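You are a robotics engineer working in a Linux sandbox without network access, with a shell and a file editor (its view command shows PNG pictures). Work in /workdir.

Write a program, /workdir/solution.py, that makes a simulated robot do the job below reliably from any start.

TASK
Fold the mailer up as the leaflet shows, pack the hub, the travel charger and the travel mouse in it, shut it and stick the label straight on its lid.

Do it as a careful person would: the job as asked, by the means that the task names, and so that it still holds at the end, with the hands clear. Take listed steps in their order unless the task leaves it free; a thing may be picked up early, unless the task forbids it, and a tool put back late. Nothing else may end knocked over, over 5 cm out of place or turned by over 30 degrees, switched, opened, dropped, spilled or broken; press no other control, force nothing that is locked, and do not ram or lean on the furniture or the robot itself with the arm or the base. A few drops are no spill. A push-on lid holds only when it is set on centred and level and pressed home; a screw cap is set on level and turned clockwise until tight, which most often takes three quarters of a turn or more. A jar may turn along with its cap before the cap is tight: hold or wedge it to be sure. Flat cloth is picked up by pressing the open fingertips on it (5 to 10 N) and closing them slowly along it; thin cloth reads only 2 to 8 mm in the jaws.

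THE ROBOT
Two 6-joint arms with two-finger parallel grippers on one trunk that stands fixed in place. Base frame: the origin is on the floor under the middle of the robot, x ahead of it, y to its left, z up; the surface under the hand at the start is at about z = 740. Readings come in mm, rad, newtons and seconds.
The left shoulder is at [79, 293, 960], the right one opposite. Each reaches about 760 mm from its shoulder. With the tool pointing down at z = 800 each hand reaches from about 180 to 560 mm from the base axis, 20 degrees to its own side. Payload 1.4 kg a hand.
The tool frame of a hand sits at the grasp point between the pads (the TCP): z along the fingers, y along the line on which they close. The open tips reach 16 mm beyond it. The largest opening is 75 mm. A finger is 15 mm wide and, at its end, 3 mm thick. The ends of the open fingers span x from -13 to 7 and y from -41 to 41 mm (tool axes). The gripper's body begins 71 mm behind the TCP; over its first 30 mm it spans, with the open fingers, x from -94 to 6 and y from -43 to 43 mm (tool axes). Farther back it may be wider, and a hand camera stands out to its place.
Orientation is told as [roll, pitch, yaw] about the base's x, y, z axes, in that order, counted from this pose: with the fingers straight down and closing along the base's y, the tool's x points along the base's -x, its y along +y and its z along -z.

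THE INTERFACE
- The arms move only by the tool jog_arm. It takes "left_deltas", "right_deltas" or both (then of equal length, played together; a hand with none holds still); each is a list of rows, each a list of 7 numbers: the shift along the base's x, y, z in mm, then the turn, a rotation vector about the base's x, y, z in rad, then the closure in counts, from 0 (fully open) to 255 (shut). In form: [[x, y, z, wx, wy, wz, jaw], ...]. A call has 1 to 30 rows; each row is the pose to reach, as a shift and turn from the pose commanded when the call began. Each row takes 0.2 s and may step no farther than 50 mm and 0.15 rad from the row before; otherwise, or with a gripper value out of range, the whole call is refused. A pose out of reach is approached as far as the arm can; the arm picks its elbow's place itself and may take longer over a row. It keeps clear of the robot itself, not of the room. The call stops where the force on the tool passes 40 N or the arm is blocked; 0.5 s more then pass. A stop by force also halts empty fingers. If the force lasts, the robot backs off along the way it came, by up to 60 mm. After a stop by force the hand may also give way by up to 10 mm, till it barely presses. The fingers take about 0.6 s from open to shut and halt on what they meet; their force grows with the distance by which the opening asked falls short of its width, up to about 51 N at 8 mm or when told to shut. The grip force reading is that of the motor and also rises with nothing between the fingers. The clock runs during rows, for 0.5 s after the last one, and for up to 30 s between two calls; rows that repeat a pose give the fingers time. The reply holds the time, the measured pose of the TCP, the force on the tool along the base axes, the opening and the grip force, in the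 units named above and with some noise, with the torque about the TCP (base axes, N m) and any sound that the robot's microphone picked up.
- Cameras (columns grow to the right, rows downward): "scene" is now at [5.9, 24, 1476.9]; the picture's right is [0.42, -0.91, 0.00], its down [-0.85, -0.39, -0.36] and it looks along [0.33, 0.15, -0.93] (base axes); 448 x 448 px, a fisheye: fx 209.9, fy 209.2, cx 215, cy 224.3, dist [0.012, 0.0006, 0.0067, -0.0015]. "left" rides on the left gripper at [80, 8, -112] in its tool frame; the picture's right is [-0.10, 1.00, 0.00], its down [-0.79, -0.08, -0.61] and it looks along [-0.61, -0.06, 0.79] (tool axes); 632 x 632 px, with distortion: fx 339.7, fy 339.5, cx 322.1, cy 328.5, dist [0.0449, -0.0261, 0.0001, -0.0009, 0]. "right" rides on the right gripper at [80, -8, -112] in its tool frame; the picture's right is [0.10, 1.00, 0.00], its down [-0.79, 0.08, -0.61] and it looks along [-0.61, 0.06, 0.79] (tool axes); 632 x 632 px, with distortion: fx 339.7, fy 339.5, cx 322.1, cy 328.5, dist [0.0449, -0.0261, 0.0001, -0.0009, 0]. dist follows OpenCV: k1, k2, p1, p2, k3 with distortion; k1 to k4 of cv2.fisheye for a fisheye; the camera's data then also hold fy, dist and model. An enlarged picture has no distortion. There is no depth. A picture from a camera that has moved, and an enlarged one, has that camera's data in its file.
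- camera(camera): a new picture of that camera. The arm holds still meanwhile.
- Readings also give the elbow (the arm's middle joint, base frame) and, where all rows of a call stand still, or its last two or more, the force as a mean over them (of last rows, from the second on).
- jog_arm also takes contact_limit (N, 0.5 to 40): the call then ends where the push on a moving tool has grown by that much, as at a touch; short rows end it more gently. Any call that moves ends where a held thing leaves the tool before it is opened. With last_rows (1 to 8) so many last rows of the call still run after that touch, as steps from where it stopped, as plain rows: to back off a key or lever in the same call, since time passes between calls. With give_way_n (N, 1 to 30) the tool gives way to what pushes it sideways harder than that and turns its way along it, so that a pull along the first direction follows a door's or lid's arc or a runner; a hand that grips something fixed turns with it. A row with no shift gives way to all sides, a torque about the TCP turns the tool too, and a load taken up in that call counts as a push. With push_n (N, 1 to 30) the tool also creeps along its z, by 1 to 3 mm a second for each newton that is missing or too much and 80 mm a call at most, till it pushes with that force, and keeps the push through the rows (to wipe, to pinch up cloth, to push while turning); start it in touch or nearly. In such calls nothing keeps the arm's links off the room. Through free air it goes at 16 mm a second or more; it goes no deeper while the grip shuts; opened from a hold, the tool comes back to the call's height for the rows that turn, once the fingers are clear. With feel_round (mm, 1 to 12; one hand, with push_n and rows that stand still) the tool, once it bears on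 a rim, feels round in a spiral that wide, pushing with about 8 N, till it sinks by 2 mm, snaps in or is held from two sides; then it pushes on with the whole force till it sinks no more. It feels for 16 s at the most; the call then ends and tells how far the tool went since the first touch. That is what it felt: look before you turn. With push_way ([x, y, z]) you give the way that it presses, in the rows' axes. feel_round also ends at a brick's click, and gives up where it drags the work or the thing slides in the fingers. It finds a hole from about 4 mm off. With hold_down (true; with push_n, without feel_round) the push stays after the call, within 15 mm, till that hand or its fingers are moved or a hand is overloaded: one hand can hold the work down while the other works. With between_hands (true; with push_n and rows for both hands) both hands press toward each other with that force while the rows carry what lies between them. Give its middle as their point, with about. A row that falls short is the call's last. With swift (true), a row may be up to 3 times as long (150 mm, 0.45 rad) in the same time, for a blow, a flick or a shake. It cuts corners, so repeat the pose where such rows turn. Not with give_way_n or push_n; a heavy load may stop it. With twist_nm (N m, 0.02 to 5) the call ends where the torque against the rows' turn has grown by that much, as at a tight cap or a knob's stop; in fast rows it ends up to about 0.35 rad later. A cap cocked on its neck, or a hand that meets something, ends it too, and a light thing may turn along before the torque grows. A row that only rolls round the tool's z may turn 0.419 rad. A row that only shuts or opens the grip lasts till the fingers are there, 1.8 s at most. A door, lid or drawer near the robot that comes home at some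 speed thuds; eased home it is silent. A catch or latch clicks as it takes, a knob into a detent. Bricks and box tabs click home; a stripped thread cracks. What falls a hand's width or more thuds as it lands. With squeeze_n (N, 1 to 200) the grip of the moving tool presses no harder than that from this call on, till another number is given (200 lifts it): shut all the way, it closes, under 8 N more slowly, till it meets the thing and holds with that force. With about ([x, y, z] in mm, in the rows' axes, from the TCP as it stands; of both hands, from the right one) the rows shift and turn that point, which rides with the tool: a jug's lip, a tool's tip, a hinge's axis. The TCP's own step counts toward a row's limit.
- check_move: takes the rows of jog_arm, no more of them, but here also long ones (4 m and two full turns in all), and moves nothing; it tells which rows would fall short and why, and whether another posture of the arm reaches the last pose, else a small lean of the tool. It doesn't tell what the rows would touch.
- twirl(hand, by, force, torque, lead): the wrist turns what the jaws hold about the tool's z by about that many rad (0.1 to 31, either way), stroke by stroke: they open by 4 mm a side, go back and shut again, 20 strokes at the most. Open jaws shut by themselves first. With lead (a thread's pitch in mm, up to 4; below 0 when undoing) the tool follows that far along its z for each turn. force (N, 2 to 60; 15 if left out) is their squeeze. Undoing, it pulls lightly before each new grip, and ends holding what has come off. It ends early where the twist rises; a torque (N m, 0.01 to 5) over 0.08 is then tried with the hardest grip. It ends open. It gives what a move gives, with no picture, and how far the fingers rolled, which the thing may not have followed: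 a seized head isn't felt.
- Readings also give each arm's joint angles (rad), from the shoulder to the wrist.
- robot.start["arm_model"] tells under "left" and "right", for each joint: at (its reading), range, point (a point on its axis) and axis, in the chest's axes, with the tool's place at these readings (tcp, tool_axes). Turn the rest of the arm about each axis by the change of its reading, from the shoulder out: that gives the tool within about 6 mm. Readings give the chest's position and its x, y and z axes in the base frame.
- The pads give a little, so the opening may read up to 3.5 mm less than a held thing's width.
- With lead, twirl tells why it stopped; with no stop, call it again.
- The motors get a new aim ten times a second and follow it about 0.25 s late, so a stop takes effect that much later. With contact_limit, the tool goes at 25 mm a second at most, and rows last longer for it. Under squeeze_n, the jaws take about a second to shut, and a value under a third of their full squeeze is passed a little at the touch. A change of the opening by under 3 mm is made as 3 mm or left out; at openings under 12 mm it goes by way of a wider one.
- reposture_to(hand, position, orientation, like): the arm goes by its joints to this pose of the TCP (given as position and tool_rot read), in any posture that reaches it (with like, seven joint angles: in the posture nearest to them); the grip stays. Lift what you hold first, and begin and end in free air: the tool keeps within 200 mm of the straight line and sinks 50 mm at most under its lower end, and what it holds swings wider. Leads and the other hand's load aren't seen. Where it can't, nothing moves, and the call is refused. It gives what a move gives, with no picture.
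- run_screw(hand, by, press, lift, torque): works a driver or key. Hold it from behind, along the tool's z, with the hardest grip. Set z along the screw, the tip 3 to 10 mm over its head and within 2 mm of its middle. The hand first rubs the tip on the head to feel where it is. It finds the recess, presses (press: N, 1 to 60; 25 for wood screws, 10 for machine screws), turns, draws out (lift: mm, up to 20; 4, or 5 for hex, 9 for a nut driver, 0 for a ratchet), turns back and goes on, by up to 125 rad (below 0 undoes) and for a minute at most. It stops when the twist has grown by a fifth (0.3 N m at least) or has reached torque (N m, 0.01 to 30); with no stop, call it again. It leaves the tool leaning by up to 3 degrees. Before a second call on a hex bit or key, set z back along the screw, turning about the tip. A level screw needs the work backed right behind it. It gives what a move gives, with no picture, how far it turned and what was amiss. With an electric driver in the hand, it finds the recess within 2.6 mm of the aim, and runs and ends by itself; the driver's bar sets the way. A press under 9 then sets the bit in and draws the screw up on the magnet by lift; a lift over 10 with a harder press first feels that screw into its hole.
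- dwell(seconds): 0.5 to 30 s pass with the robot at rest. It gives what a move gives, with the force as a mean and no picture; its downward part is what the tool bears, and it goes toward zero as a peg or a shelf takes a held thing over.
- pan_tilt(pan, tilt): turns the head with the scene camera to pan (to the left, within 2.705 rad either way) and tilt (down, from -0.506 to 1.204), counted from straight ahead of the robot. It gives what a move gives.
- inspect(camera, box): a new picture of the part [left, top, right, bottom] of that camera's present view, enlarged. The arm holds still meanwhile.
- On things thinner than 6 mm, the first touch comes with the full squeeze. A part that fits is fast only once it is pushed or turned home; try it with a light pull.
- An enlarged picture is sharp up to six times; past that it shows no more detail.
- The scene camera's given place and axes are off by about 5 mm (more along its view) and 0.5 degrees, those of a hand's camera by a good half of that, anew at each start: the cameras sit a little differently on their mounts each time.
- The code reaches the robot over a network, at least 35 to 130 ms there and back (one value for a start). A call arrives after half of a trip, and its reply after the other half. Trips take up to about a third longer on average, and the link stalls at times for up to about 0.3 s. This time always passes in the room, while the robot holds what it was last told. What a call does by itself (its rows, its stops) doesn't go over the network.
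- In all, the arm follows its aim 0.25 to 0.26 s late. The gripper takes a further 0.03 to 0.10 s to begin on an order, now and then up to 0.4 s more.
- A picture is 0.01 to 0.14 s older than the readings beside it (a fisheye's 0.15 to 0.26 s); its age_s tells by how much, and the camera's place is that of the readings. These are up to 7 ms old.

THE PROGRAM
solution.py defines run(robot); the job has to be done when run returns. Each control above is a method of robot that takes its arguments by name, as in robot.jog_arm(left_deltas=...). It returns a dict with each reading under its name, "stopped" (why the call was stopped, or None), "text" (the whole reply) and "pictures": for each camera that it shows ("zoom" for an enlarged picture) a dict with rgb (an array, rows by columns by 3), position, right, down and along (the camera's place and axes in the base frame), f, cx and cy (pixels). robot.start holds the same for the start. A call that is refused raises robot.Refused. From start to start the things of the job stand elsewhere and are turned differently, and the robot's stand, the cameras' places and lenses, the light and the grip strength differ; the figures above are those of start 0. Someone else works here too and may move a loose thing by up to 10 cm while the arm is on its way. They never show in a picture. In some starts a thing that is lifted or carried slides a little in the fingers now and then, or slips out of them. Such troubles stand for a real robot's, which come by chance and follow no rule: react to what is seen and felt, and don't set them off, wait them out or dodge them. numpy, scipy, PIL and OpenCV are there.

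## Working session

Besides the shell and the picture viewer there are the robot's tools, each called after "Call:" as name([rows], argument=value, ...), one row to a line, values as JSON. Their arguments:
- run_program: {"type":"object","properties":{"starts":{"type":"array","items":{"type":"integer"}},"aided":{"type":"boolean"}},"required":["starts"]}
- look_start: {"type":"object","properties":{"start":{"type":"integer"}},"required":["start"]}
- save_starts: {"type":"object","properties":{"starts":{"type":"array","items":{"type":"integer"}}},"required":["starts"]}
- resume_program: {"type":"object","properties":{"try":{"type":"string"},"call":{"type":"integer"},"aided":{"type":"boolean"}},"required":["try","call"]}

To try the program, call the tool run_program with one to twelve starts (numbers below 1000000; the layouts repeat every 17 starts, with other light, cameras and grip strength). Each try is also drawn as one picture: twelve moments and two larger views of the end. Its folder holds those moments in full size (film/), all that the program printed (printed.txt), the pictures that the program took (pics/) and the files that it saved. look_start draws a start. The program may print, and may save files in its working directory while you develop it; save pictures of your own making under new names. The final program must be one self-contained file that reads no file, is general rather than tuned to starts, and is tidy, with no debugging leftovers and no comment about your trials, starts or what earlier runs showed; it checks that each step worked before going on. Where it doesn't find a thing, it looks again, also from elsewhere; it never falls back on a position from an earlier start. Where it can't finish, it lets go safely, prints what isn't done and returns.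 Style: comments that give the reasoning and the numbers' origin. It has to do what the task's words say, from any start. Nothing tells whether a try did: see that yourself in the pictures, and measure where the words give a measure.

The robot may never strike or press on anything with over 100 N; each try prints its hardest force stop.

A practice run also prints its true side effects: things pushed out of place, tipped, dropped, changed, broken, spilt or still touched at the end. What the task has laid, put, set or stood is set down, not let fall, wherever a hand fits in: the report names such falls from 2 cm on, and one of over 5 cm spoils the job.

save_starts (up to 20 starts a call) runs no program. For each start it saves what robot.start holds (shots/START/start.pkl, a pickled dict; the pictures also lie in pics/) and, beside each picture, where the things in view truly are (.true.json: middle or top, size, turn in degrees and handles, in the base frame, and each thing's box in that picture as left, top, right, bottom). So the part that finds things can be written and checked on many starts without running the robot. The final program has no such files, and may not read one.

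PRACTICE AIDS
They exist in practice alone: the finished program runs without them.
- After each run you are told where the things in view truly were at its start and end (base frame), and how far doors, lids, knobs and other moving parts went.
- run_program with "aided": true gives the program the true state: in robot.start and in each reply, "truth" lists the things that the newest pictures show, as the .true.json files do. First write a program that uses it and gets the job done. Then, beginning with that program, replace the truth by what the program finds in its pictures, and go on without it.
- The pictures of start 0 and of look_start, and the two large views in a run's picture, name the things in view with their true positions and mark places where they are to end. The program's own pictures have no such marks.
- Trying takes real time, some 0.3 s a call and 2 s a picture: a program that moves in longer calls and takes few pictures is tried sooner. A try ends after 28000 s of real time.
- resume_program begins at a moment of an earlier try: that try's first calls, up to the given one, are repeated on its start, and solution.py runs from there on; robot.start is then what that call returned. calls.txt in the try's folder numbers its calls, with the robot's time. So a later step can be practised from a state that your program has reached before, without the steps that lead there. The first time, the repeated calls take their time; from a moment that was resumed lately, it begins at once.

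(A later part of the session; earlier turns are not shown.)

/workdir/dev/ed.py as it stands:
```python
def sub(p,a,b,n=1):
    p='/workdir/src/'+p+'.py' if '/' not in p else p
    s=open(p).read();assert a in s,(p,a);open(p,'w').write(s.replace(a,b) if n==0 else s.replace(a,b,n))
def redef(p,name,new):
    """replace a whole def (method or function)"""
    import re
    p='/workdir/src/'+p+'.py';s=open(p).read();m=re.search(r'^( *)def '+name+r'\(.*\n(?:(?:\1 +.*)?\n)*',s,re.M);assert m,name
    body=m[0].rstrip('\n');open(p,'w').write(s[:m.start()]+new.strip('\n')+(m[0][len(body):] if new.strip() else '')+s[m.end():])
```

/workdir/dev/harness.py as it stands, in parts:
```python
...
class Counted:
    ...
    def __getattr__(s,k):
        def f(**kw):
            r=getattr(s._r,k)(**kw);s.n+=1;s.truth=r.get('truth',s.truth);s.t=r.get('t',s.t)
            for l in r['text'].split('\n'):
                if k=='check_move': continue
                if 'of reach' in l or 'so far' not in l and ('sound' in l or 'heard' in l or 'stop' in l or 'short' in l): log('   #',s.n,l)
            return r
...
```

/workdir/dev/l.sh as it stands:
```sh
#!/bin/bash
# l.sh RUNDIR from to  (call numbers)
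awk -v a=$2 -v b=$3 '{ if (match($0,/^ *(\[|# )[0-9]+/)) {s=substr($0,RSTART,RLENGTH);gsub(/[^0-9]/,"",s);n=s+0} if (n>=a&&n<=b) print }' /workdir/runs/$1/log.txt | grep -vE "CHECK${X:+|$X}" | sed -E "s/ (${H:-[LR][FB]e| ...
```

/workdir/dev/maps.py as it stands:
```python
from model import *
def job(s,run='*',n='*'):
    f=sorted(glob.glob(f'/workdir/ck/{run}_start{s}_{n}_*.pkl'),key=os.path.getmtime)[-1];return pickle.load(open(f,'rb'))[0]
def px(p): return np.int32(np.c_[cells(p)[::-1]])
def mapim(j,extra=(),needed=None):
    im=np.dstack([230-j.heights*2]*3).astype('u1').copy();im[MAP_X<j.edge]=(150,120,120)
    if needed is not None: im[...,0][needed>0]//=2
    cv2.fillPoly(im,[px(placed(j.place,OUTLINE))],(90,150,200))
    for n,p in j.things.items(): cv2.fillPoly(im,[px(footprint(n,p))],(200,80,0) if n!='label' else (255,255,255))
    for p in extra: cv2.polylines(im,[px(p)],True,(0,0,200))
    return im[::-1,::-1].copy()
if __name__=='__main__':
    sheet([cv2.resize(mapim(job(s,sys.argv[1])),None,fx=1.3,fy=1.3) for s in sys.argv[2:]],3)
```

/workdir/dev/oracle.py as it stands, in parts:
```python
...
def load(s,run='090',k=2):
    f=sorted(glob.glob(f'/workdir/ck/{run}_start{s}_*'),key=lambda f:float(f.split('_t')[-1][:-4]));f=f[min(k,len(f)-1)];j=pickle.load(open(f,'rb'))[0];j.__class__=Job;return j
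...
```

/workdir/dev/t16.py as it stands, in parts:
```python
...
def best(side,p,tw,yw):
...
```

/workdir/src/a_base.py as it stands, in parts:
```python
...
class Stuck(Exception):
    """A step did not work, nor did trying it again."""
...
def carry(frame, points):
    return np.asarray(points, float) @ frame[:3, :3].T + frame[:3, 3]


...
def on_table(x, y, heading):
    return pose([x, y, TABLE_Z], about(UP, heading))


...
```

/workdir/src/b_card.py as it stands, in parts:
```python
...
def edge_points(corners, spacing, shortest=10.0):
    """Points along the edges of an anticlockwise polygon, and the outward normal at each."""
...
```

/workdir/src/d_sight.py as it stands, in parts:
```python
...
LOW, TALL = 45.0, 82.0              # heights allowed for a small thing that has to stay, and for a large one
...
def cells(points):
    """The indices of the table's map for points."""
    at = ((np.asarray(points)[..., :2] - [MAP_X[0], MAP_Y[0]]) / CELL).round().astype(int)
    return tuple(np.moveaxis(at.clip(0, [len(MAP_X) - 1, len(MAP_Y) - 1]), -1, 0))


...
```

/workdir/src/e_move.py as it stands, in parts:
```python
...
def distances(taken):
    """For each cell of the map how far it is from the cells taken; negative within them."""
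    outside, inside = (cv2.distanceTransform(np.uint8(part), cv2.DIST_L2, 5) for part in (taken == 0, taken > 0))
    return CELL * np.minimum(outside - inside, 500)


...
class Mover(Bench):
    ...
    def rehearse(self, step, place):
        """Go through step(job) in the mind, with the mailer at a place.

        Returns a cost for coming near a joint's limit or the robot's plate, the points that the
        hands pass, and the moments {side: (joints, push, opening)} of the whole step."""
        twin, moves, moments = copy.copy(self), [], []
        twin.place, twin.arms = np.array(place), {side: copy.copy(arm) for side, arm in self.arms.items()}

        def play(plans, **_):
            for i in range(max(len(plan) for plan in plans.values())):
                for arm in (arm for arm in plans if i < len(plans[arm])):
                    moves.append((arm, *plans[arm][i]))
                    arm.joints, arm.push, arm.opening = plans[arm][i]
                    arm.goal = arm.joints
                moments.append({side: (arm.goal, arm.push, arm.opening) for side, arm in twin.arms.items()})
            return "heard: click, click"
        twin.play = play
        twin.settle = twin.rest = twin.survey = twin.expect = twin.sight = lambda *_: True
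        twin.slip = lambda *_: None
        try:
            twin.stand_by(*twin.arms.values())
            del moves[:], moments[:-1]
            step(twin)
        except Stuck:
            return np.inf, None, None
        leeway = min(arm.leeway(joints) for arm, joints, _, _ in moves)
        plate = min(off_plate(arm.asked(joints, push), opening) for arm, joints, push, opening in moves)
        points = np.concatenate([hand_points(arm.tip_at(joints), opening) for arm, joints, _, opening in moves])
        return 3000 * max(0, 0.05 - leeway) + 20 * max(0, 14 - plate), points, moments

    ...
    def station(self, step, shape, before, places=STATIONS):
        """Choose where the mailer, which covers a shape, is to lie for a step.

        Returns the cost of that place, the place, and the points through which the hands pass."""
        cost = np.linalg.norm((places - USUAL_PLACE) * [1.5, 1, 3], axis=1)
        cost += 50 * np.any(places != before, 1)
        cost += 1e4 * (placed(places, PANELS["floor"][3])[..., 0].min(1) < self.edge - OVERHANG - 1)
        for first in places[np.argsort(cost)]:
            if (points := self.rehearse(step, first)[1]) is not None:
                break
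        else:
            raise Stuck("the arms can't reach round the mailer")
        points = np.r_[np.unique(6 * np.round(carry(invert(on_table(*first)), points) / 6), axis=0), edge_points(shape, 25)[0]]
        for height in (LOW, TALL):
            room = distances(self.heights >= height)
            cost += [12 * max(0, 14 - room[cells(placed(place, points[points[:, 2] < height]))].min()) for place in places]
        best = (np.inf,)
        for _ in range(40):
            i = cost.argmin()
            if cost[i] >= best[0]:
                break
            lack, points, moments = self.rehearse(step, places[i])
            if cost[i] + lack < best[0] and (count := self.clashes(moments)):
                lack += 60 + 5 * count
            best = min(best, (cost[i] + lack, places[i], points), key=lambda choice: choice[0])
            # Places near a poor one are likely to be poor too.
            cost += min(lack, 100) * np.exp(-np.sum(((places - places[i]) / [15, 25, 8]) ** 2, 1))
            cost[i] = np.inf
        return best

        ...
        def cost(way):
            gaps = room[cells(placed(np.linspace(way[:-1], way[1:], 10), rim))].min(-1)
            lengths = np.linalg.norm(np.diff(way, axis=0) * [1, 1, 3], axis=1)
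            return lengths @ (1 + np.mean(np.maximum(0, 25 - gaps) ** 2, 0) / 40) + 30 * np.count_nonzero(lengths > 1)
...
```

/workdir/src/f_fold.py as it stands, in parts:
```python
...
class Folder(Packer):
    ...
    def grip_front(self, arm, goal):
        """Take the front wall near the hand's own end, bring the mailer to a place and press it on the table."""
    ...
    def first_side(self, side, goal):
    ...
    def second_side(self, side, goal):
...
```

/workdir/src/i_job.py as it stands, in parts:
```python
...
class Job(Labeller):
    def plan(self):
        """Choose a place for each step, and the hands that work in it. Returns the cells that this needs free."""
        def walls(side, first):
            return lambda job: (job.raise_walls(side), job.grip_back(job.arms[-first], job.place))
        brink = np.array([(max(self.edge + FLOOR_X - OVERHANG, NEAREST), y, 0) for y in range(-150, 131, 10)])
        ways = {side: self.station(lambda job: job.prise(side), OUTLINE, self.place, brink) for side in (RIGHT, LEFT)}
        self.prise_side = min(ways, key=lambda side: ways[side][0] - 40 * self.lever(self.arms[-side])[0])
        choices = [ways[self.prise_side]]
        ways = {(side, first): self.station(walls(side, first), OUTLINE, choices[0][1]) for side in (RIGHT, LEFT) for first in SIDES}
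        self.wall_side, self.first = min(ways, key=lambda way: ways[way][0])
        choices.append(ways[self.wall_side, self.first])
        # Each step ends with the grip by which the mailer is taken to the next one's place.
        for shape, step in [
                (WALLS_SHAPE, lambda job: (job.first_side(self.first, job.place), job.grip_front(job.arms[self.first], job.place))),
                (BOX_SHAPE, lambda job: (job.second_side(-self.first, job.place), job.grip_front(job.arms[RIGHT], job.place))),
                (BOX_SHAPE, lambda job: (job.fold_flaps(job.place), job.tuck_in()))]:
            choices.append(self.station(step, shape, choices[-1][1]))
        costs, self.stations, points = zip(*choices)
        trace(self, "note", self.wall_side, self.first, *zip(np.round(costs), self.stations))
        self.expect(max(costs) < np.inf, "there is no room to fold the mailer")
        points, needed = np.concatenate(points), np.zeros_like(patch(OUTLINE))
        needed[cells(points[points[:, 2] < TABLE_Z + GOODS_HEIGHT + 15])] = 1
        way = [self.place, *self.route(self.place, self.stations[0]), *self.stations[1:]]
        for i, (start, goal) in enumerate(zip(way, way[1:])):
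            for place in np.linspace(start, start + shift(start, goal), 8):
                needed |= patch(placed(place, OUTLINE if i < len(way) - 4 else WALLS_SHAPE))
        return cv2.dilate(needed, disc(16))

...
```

```bash
cd /workdir; grep "note" runs/098_start72/log.txt | cut -c1-250; W=230 dev/l.sh 098_start72 290 352 | tail -32; echo; W=260 dev/l.sh 098_start76 475 570; W=200 dev/l.sh 098_start70 528 612
```

```text
[92] note 1 -1 (144.00,[292.5 -10.    0. ]) (112.00,[365.  40.   5.]) (593.00,[325.  70.   0.]) (50.00,[355. -10.   0.]) (0.00,[355. -10.   0.])
 # 291 right hand out of reach, approached as far as the arm can: row 1 (row 1: the arm would meet the robot's body; short by 2.0 mm and 0.052 rad)
 # 293 right hand out of reach, approached as far as the arm can: row 2 (row 2: the arm would meet the robot's body; short by 5.0 mm and 0.14 rad)
 # 295 right hand out of reach, approached as far as the arm can: row 1 (row 1: the arm would meet the robot's body; short by 7.0 mm and 0.105 rad)
 # 297 right hand out of reach, approached as far as the arm can: row 1 (row 1: the arm would meet the robot's body; short by 4.0 mm and 0.052 rad)
 # 297 stopped in row 2 (right hand): the held thing left the tool; the commanded pose is now the measured one
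 # 300 right hand out of reach, approached as far as the arm can: row 2 (row 2: the arm would meet the robot's body; short by 3.0 mm and 0.0 rad)
 # 302 right hand out of reach, approached as far as the arm can: row 2 (row 2: the arm would meet the robot's body; short by 3.0 mm and 0.017 rad)
 # 304 right hand out of reach, approached as far as the arm can: row 1 (row 1: the arm would meet the robot's body; short by 3.0 mm and 0.017 rad)
 # 306 right hand out of reach, approached as far as the arm can: row 1 (row 1: the arm would meet the robot's body; short by 3.0 mm and 0.017 rad)
[308] squeezed: box 319,74,741 h0 B=86 F~86 | r off [2.1 1.6 6.3] F [0 3 6] g13.7
 # 309 right hand out of reach, approached as far as the arm can: row 2 (row 2: the arm would meet the robot's body; short by 3.0 mm and 0.07 rad)
 # 311 right hand out of reach, approached as far as the arm can: row 1 (row 1: the arm would meet the robot's body; short by 8.0 mm and 0.087 rad)
 # 313 right hand out of reach, approached as far as the arm can: row 1 (row 1: the arm would meet the robot's body; short by 10.0 mm and 0.105 rad)
 # 315 right hand out of reach, approached as far as the arm can: row 1 (row 1: the arm would meet the robot's body; short by 12.0 mm and 0.14 rad)
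 # 317 right hand out of reach, approached as far as the arm can: row 1 (row 1: the arm would meet the robot's body; short by 7.0 mm and 0.07 rad)
 # 319 right hand out of reach, approached as far as the arm can: row 1 (row 1: the arm would meet the robot's body; short by 7.0 mm and 0.07 rad)
 # 321 right hand out of reach, approached as far as the arm can: row 1 (row 1: the arm would meet the robot's body; short by 7.0 mm and 0.07 rad)
 # 323 right hand out of reach, approached as far as the arm can: row 1 (row 1: the arm would meet the robot's body; short by 7.0 mm and 0.07 rad)
 # 325 right hand out of reach, approached as far as the arm can: row 1 (row 1: the arm would meet the robot's body; short by 6.0 mm and 0.07 rad)
 # 327 right hand out of reach, approached as far as the arm can: row 1 (row 1: the arm would meet the robot's body; short by 7.0 mm and 0.07 rad)
 # 329 right hand out of reach, approached as far as the arm can: row 1 (row 1: the arm would meet the robot's body; short by 7.0 mm and 0.07 rad)
 # 331 right hand out of reach, approached as far as the arm can: row 1 (row 1: the arm would meet the robot's body; short by 7.0 mm and 0.07 rad)
 # 333 right hand out of reach, approached as far as the arm can: row 1 (row 1: the arm would meet the robot's body; short by 6.0 mm and 0.07 rad)
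 # 335 right hand out of reach, approached as far as the arm can: row 1 (row 1: the arm would meet the robot's body; short by 7.0 mm and 0.07 rad)
 # 337 right hand out of reach, approached as far as the arm can: row 1 (row 1: the arm would meet the robot's body; short by 6.0 mm and 0.07 rad)
 # 339 right hand out of reach, approached as far as the arm can: row 1 (row 1: the arm would meet the robot's body; short by 6.0 mm and 0.07 rad)
 # 341 right hand out of reach, approached as far as the arm can: row 1 (row 1: the arm would meet the robot's body; short by 6.0 mm and 0.07 rad)
 # 343 right hand out of reach, approached as far as the arm can: row 1 (row 1: the arm would meet the robot's body; short by 6.0 mm and 0.07 rad)
 # 345 right hand out of reach, approached as far as the arm can: row 1 (row 1: the arm would meet the robot's body; short by 7.0 mm and 0.07 rad)
 # 347 right hand out of reach, approached as far as the arm can: row 1 (row 1: the arm would meet the robot's body; short by 6.0 mm and 0.07 rad)
[351] trouble a move ended early (out of reach): box 319,74,742 h0 B=86 F~86 | l off [ 0.2 0.4 -0. ] F [0 1 7] g2.2 | r off [ 0.4 -0.3 0.1] F [-1 -1 1] g18.4

[477] survey [359.5 -10.5 -5.4] err[ 0.7 -0.1 -0.4] 0.97 | box 366,-8,741 h-5 B~91 F~89
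[478] label [-24.4 -45.6 -0.3] 0.06 true [ 55.8 -385.6 74. ] 14.0
[487] seek label (0.66,[ 381.5 -399.4 9.4]) err[0.6 0. 0.4]
[492] note (-1,0,55,15.00) [355. -10. 15.]
 # 498 stopped in row 2 (left hand): the arm was blocked (hand on something outside); the commanded pose is now the measured one
[503] trouble a move ended early (stopped in row 2 (left hand): the arm was blocked (hand on something outside); the commanded pose is now the measured one): box 366,-8,741 h-5 B~91 F~89 | l off [ 0.2 0.5 -0.1] F [0 1 1] g0.0 | r off [-0.4 0.5 0.1] F [2 0 4] g
[509] survey [359. -15. -5.2] err[ 1.2 -0.6 -0.2] 0.97 lid:90 | box 365,-12,741 h-5 B~91 F~89
[511] survey [359. -15. -5.2] err[ 1.2 -0.6 -0.2] 0.97 | box 365,-12,741 h-5 B~91 F~89
[512] label [ -5.6 -46. 0.3] 0.04 true [ 56.5 -381.5 74. ] 14.0
[521] seek label (0.66,[ 381.5 -399.4 9.4]) err[0.6 0. 0.4]
[526] note (-1,0,55,15.00) [355. -10. 15.]
[540] survey [339. -15. 9.8] err[ 1.2 -0.6 -0.2] 0.97 | box 345,-12,741 h10 F~89
[552] survey [359.5 -9. 17. ] err[ 1.7 0.4 -0. ] 0.97 | box 365,-7,741 h17 B~91 F~89
[556] sight label 0.47 [-0.4 0. 0.2] err[0.2 0. 0.6]
[561] pinched: box 365,-7,741 h17 B=91 F~89 lid=88 | r off [-0. 1.7 0.6] F [-5 -1 5] g0.3
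[562] peeled: box 365,-7,741 h17 B=91 F~89 lid=88 | r off [-0.8 -0.9 -3. ] F [ 0 2 -1] g0.3
[569] label 10.00 -6.50 1.00 true [ 18.7 -27.7 99. ] 0.0
[530] survey [358. -7.5 10.8] err[1.2 0.5 0.3] 0.97 | box 361,-10,741 h10 F~89
[531] label [-12.8 -46.6 -0.4] 0.06 true [ 49.9 -448.5 74. ] 9.0
[540] seek label (0.61,[ 486.1 -439.5 19.5]) err[-1.3 0.4 0. ]
[550] note (-1,0,55,15.00) [375. 30. 15.]
[563] survey [378.5 39. 15.2] err[ 1.1 -0.2 -0.3] 0.97 | box 382,37,741 h15 B~91 F~89
[567] sight label 0.40 [ 0.1 -0.4 0.1] err[-1.2 -0. 0.1]
[571] pinched: box 382,37,741 h15 B=91 F~89 lid=88 | r off [ 0.7 -0.7 -0.7] F [0 0 2] g0.3
[572] peeled: box 382,37,741 h15 B=91 F~89 lid=88 | r off [ 1.1 0.4 -1. ] F [-1 2 0] g0.3
[577] label 7.00 -8.00 0.99 true [ 15.6 -26.9 101. ] -2.0
[580] label 0.00 -2.00 1.00 true [ 10.3 -23.5 105. ] 4.0
[583] label 0.00 0.00 0.99 true [ 10.5 -22.5 105. ] 5.0
[585] laid: box 382,37,741 h15 B=91 F=89 lid=88 tuck=92 | r off [-0.4 -0.1 -1.5] F [0 0 4] g0.3
[590] out: box 382,35,741 h15 B=91 F=89 lid=88 tuck=92 | r off [ 1.1 0.8 -0.4] F [0 0 0] g8.8 | l off [-1.4 -2.3 4.6] F [-2 3 12] g0.0
[609] stuck: box 382,35,741 h15 B~91 F~89
[611] survey [378.5 37.5 15. ] err[ 1. 0.3 -0.5] 0.66 | box 382,35,741 h15 B~91 F~89
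[612] label [ 1.8 -21.6 -0.6] 0.83 true [ 0.4 -21.8 57. ] 0.0
```

```bash
cd /workdir && for s in 68 69 70 71 72 73 74 75 76 80; do echo "$s $(grep -m1 '\] note' runs/098_start$s/log.txt | sed -E 's/\.00//g; s/\. / /g; s/\.\]/]/g' | tr -s ' ' | cut -c1-200)"; grep -E "^ +#" runs/098_start$s/log.txt | grep -vE "left the tool|click" | sed -E 's/out of reach, approached as far as the arm can: //; s/ +# [0-9]+//; s/[0-9.]+/N/g' | cut -c1-130 | sort | uniq -c; done
```

```text
68 [91] note -1 -1 (231,[234.5 -10 0 ]) (50,[355 -10 0]) (42,[355 -10 0]) (0,[355 -10 0]) (0,[355 -10 0])
      2  right hand row N (row N: the arm would meet the robot's body; short by N mm and N rad)
69 [97] note 1 1 (153,[286.5 -10 0 ]) (84,[355 0 0]) (45,[355 0 0]) (10,[355 0 0]) (10,[355 0 0])
70 [99] note -1 1 (228,[236.5 -10 0 ]) (65,[355 -10 -5]) (15,[355 -10 -5]) (83,[355 -10 10]) (30,[355 -10 10])
      1  left hand row N (row N: the arm would meet the robot's body; short by N mm and N rad)
71 [94] note -1 1 (226,[237.5 -10 0 ]) (65,[355 -10 -5]) (66,[355 -10 -5]) (94,[355 20 10]) (42,[355 20 10])
72 [92] note 1 -1 (144,[292.5 -10 0 ]) (112,[365 40 5]) (593,[325 70 0]) (50,[355 -10 0]) (0,[355 -10 0])
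     48  right hand row N (row N: the arm would meet the robot's body; short by N mm and N rad)
73 [111] note -1 -1 (223,[239.5 -10 0 ]) (450,[355 50 0]) (243,[365 120 0]) (50,[355 -10 0]) (0,[355 -10 0])
      1  left hand row N (row N: the arm would meet the robot's body; short by N mm and N rad)
74 [88] note -1 1 (146,[292.5 -30 0 ]) (75,[365 -30 0]) (152,[ 365 -100 -15]) (65,[355 -10 5]) (65,[355 -10 5])
75 [94] note 1 1 (154,[285.5 -10 0 ]) (50,[355 -10 0]) (117,[375 -50 -15]) (50,[355 -10 0]) (0,[355 -10 0])
76 [103] note -1 -1 (232,[233.5 -10 0 ]) (65,[355 -10 -5]) (124,[365 50 10]) (65,[355 -10 -5]) (52,[355 -10 -5])
      1  stopped in row N (left hand): the arm was blocked (hand on something outside); the commanded pose is now the measured one
80 [93] note -1 1 (485,[203 -10 0]) (50,[355 -10 0]) (113,[375 -40 -10]) (50,[355 -10 0]) (0,[355 -10 0])
```

```bash
cd /workdir/dev && cat > t51.py <<'EOF'
from maps import *
import harness
harness.trace=lambda *a:None
s=sys.argv[1];j=job(s,'098',sys.argv[2]);j.__class__=Job;j.robot=type('R',(),{'check_move':lambda s,**k:{'text':''}})()
print(j.edge,j.things,[a.errors[:3] for a in j.arms.values()])
for first in SIDES:
    step=lambda job:(job.first_side(first,job.place),job.grip_front(job.arms[first],job.place))
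    print('first',first)
    for h in (-10,0,10):
      for x in (335,365,395):
        o=[]
        for y in (-10,30,70,110,130):
            c,p,m=j.rehearse(step,np.array([x,y,h],float))
            if p is None:o.append('   --    ');continue
            p=np.r_[p,carry(on_table(x,y,h),edge_points(WALLS_SHAPE,25)[0])]
            r=[distances(j.heights>=H)[cells(p[p[:,2]-TABLE_Z<H])].min() for H in (LOW,TALL)]
            o.append('%3.0f/%3.0f,%3.0f'%(c,*r))
        print(h,x,' | '.join(o))
cv2.imwrite('a.png',cv2.resize(mapim(j),None,fx=2,fy=2))
EOF
ls ../ck | grep 098_start72; python t51.py 72 56; grep -n "LOW, TALL\|^FEEDER\|^LOW\|^TALL" ../src/d_sight.py
```

```text
098_start72_121_t165.3.pkl
098_start72_182_t256.2.pkl
098_start72_232_t373.2.pkl
098_start72_56_t85.7.pkl
254.0 {'label': array([ 495.6, -262.1,  -28.9]), 'travel mouse': array([531. , 331.5,  24. ]), 'travel charger': array([ 376.2, -390.5,  -82.2]), 'hub': array([436.3, 303.8, -79. ])} [array([ 0.8,  0.1, -2.2]), array([ 4.1, -3.3, -3.4])]
first 1
-10 335 177/ 20, 13 |    --     |    --     |    --     |    --    
-10 365  52/ -9,-13 |    --     |    --     |    --     |    --    
-10 395   3/-34,-39 |    --     |    --     |    --     |    --    
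0 335 135/-22,-26 | 139/-18,-18 |    --     |    --     |    --    
0 365  73/-48,-52 |  68/-46,-46 | 210/-42,-26 |    --     |    --    
0 395   0/-70,-74 |   0/-70,-70 |  93/-45,-45 |    --     |    --    
10 335    --     |    --     |    --     |    --     | 1021/-42, 30
10 365 674/-70,-76 | 684/-34,-58 | 624/-17,-25 | 545/-34, 11 | 546/-43, 26
10 395  73/-57,-76 |  69/-22,-55 |  62/-28,-28 |  52/-41,  6 |  47/-45, 22
first -1
-10 335    --     |    --     |    --     |    --     |    --    
-10 365    --     | 675/ 38, -4 |    --     |    --     |    --    
-10 395   3/ -4,-45 |    --     |    --     |    --     |    --    
0 335 207/  9,-28 | 217/ 23,-13 | 226/ 24,  9 | 387/-20, 28 |    --    
0 365  18/-17,-50 |  16/ -8,-35 |   7/ 14,-18 |  31/-16, 17 | 145/-36, 37
0 395   0/-41,-76 |   0/-31,-54 |   0/-13,-22 |   0/  4,  9 |    --    
10 335 138/-30,-55 |  71/-11,-28 |  80/ -8,  4 |  90/ -4, 22 |  95/-13, 31
10 365   2/-58,-58 |   0/-39,-39 |   0/ -4,-26 |   0/-11, -6 |   0/-16,  6
10 395   0/-67,-76 |   0/-38,-61 |   0/ -9,-48 |   0/-16,-32 |   0/-34,-23
12:FEEDER = rectangle(-46, 98, -60, 60)        # with the label on it, from the label's middle
15:LOW, TALL = 45.0, 82.0              # heights allowed for a small thing that has to stay, and for a large one
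```

View /workdir/dev/a.png

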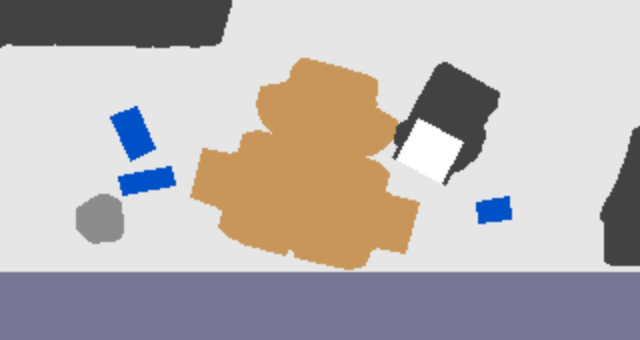

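```bash
cd /workdir && cat > dev/p1.py <<'EOF'
from ed import *
sub('e_move','''        best = (np.inf,)
        for _ in range(40):
            i = cost.argmin()
            if cost[i] >= best[0]:
                break
''','''        best, guess = (np.inf, None, None), np.zeros(len(places))
        for _ in range(200):
            i = np.argmin(cost + guess)
            if cost[i] + guess[i] >= best[0]:
                break
''')
sub('e_move','''            cost += min(lack, 100) * np.exp(-np.sum(((places - places[i]) / [15, 25, 8]) ** 2, 1))
            cost[i] = np.inf
''','''            guess = np.maximum(guess, min(lack, 200) * np.exp(-np.sum(((places - places[i]) / [15, 25, 8]) ** 2, 1)))
            guess[i] = np.inf
''')
sub('e_move','20 * max(0, 14 - plate)','3 * max(0, 14 - plate) ** 2')
sub('i_job','''        ways = {(side, first): self.station(walls(side, first), OUTLINE, choices[0][1]) for side in (RIGHT, LEFT) for first in SIDES}
        self.wall_side, self.first = min(ways, key=lambda way: ways[way][0])
        choices.append(ways[self.wall_side, self.first])
        # Each step ends with the grip by which the mailer is taken to the next one's place.
        for shape, step in [
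                (WALLS_SHAPE, lambda job: (job.first_side(self.first, job.place), job.grip_front(job.arms[self.first], job.place))),
                (BOX_SHAPE, lambda job: (job.second_side(-self.first, job.place), job.grip_front(job.arms[RIGHT], job.place))),
''','''        # Each step ends with the grip by which the mailer is taken to the next one's place.
        ways = {(side, first): self.station(walls(side, first), OUTLINE, choices[0][1]) for side in (RIGHT, LEFT) for first in SIDES}
        sides = {first: min((RIGHT, LEFT), key=lambda side: ways[side, first][0]) for first in SIDES}
        then = {first: self.station(side_wall(first), WALLS_SHAPE, ways[sides[first], first][1]) for first in SIDES}
        self.first = min(SIDES, key=lambda first: ways[sides[first], first][0] + then[first][0])
        self.wall_side = sides[self.first]
        choices += [ways[self.wall_side, self.first], then[self.first]]
        for shape, step in [
                (BOX_SHAPE, lambda job: (job.second_side(-self.first, job.place), job.grip_front(job.arms[RIGHT], job.place))),
''')
sub('i_job','''        brink = np''','''
        def side_wall(first):
            return lambda job: (job.first_side(first, job.place), job.grip_front(job.arms[first], job.place))
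        brink = np''')
sub('e_move','''            raise Stuck("the arms can't reach round the mailer")''','''            return np.inf, None, None''')
EOF
cd dev && python p1.py && cat > t25.py <<'EOF'
from maps import *
import harness
harness.trace=lambda j,t,*a: None if 'play' in j.__dict__ else print('  ',re.sub(r'\.00|\.(?=[ \]])','',' '.join(' '.join(map(fmt,a)).split())),end='')
for s in sys.argv[1:]:
    f=sorted(glob.glob(f'/workdir/ck/*_start{s}_*'),key=lambda f:(float(f.split('_t')[-1][:-4])//200,-int(f[12:15]),float(f.split('_t')[-1][:-4])))[0]
    j=pickle.load(open(f,'rb'))[0];j.__class__=Job;j.robot=type('R',(),{'check_move':lambda s,**k:{'text':''}})();t=time.time();print(s,int(s)%17,end='');need=j.plan();print(' %.0fs'%(time.time()-t),flush=True)
EOF
export OMP_NUM_THREADS=1 OPENBLAS_NUM_THREADS=1; (timeout 560 python t25.py 72 55 68 74 76 60 61 64 67> o1.txt 2>&1 & timeout 560 python t25.py 73 56 70 75 80 65 66 11 > o2.txt 2>&1; wait); cat o1.txt o2.txt
```

```text
72 4   -1 -1 (144,[292.5 -10 0 ]) (88,[355 10 5]) (204,[355 80 5]) (50,[355 -10 0]) (0,[355 -10 0]) 123s
55 4   1 -1 (147,[290.5 -10 0 ]) (65,[355 -10 -5]) (178,[385 110 0]) (50,[355 -10 0]) (0,[355 -10 0]) 101s
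68 0   -1 1 (231,[234.5 -10 0 ]) (60,[355 0 0]) (10,[355 0 0]) (10,[355 0 0]) (10,[355 0 0]) 19s
74 6   -1 -1 (146,[292.5 -30 0 ]) (103,[365 -40 -5]) (113,[395 -30 0]) (151,[395 -40 -25]) (87,[345 20 5]) 71s
76 8   -1 -1 (232,[233.5 -10 0 ]) (65,[355 -10 -5]) (114,[365 50 0]) (65,[355 -10 -5]) (52,[355 -10 -5]) 62s
60 9   -1 -1 (219,[242.5 -10 0 ]) (87,[365 20 5]) (37,[365 20 5]) (95,[365 -50 -5]) (50,[355 -10 0]) 15s
61 10   -1 -1 (97,[323.5 -10 0 ]) (50,[355 -10 0]) (11,[355 -10 0]) (65,[345 -10 0]) (15,[345 -10 0]) 10s
64 13   1 1 (159,[282.5 -10 0 ]) (61,[355 0 0]) (10,[355 0 0]) (10,[355 0 0]) (10,[355 0 0]) 22s
73 5   -1 -1 (223,[239.5 -10 0 ]) (237,[345 90 -5]) (198,[375 120 0]) (50,[355 -10 0]) (0,[355 -10 0]) 96s
56 5   -1 -1 (235,[231.5 -10 0 ]) (183,[335 90 -5]) (196,[345 110 5]) (50,[355 -10 0]) (0,[355 -10 0]) 56s
70 2   -1 1 (228,[236.5 -10 0 ]) (65,[355 -10 -5]) (15,[355 -10 -5]) (80,[355 -10 10]) (30,[355 -10 10]) 101s
75 7   1 -1 (154,[285.5 -10 0 ]) (60,[355 -20 0]) (24,[355 -20 0]) (117,[375 -50 -15]) (50,[355 -10 0]) 19s
80 12   -1 -1 (598,[203 -30 0]) (50,[355 -10 0]) (0,[355 -10 0]) (75,[355 -30 -5]) (25,[355 -30 -5]) 63s
65 14   -1 -1 (229,[236.5 -30 0 ]) (70,[355 -30 0]) (20,[355 -30 0]) (117,[375 -10 -20]) (70,[355 -30 0]) 13s
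66 15   -1 -1 (237,[230.5 -10 0 ]) (60,[355 -20 0]) (10,[355 -20 0]) (65,[355 -10 -5]) (80,[355 -10 10]) 15s
11 11   1 -1 (154,[285.5 -10 0 ]) (50,[355 -10 0]) (55,[355 -10 0]) (108,[375 -50 -10]) (69,[355 -10 0]) 30s
```

```bash
cd /workdir && grep -E "^ *(49[2-9]|50[0-2]|52[6-9]|53[0-9]|54[0-9])[ :]" runs/098_start76/calls.txt | cut -c1-260; ls runs/098_start76/snaps | tail -22 | tr '\n' ' '
```

```text
492 885.4 s check_move
493 888.3 s jog_arm
494 889.9 s jog_arm
495 890.9 s jog_arm
496 891.9 s jog_arm
497 893.7 s jog_arm
498 894.6 s jog_arm
499 895.4 s reposture_to
500 896.2 s reposture_to
501 896.3 s inspect
502 896.4 s camera
526 913.3 s check_move
527 916.2 s jog_arm
528 917.9 s jog_arm
529 918.9 s jog_arm
530 919.9 s jog_arm
531 921.7 s jog_arm
532 923.3 s jog_arm
533 924.3 s jog_arm
534 925.3 s jog_arm
535 926.4 s jog_arm
536 927.6 s jog_arm
537 929.2 s jog_arm
538 930.0 s jog_arm
539 932.8 s jog_arm
540 932.9 s inspect
541 936.1 s jog_arm
542 937.7 s jog_arm
543 939.5 s jog_arm
544 941.1 s jog_arm
545 941.9 s jog_arm
546 942.7 s jog_arm
547 943.5 s jog_arm
548 944.4 s jog_arm
549 946.0 s jog_arm
0503_trouble_r.pkl 0503_trouble_r.png 0509_survey.pkl 0509_survey.png 0511_survey.pkl 0511_survey.png 0512_label.pkl 0512_label.png 0540_survey.pkl 0540_survey.png 0552_survey.pkl 0552_survey.png 0556_sight.pkl 0556_sight.png 0569_slip.pkl 0569_slip.png 0572_slip.pkl 0572_slip.png 0599_survey.pkl 0599_survey.png 0600_label.pkl 0600_label.png 
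```

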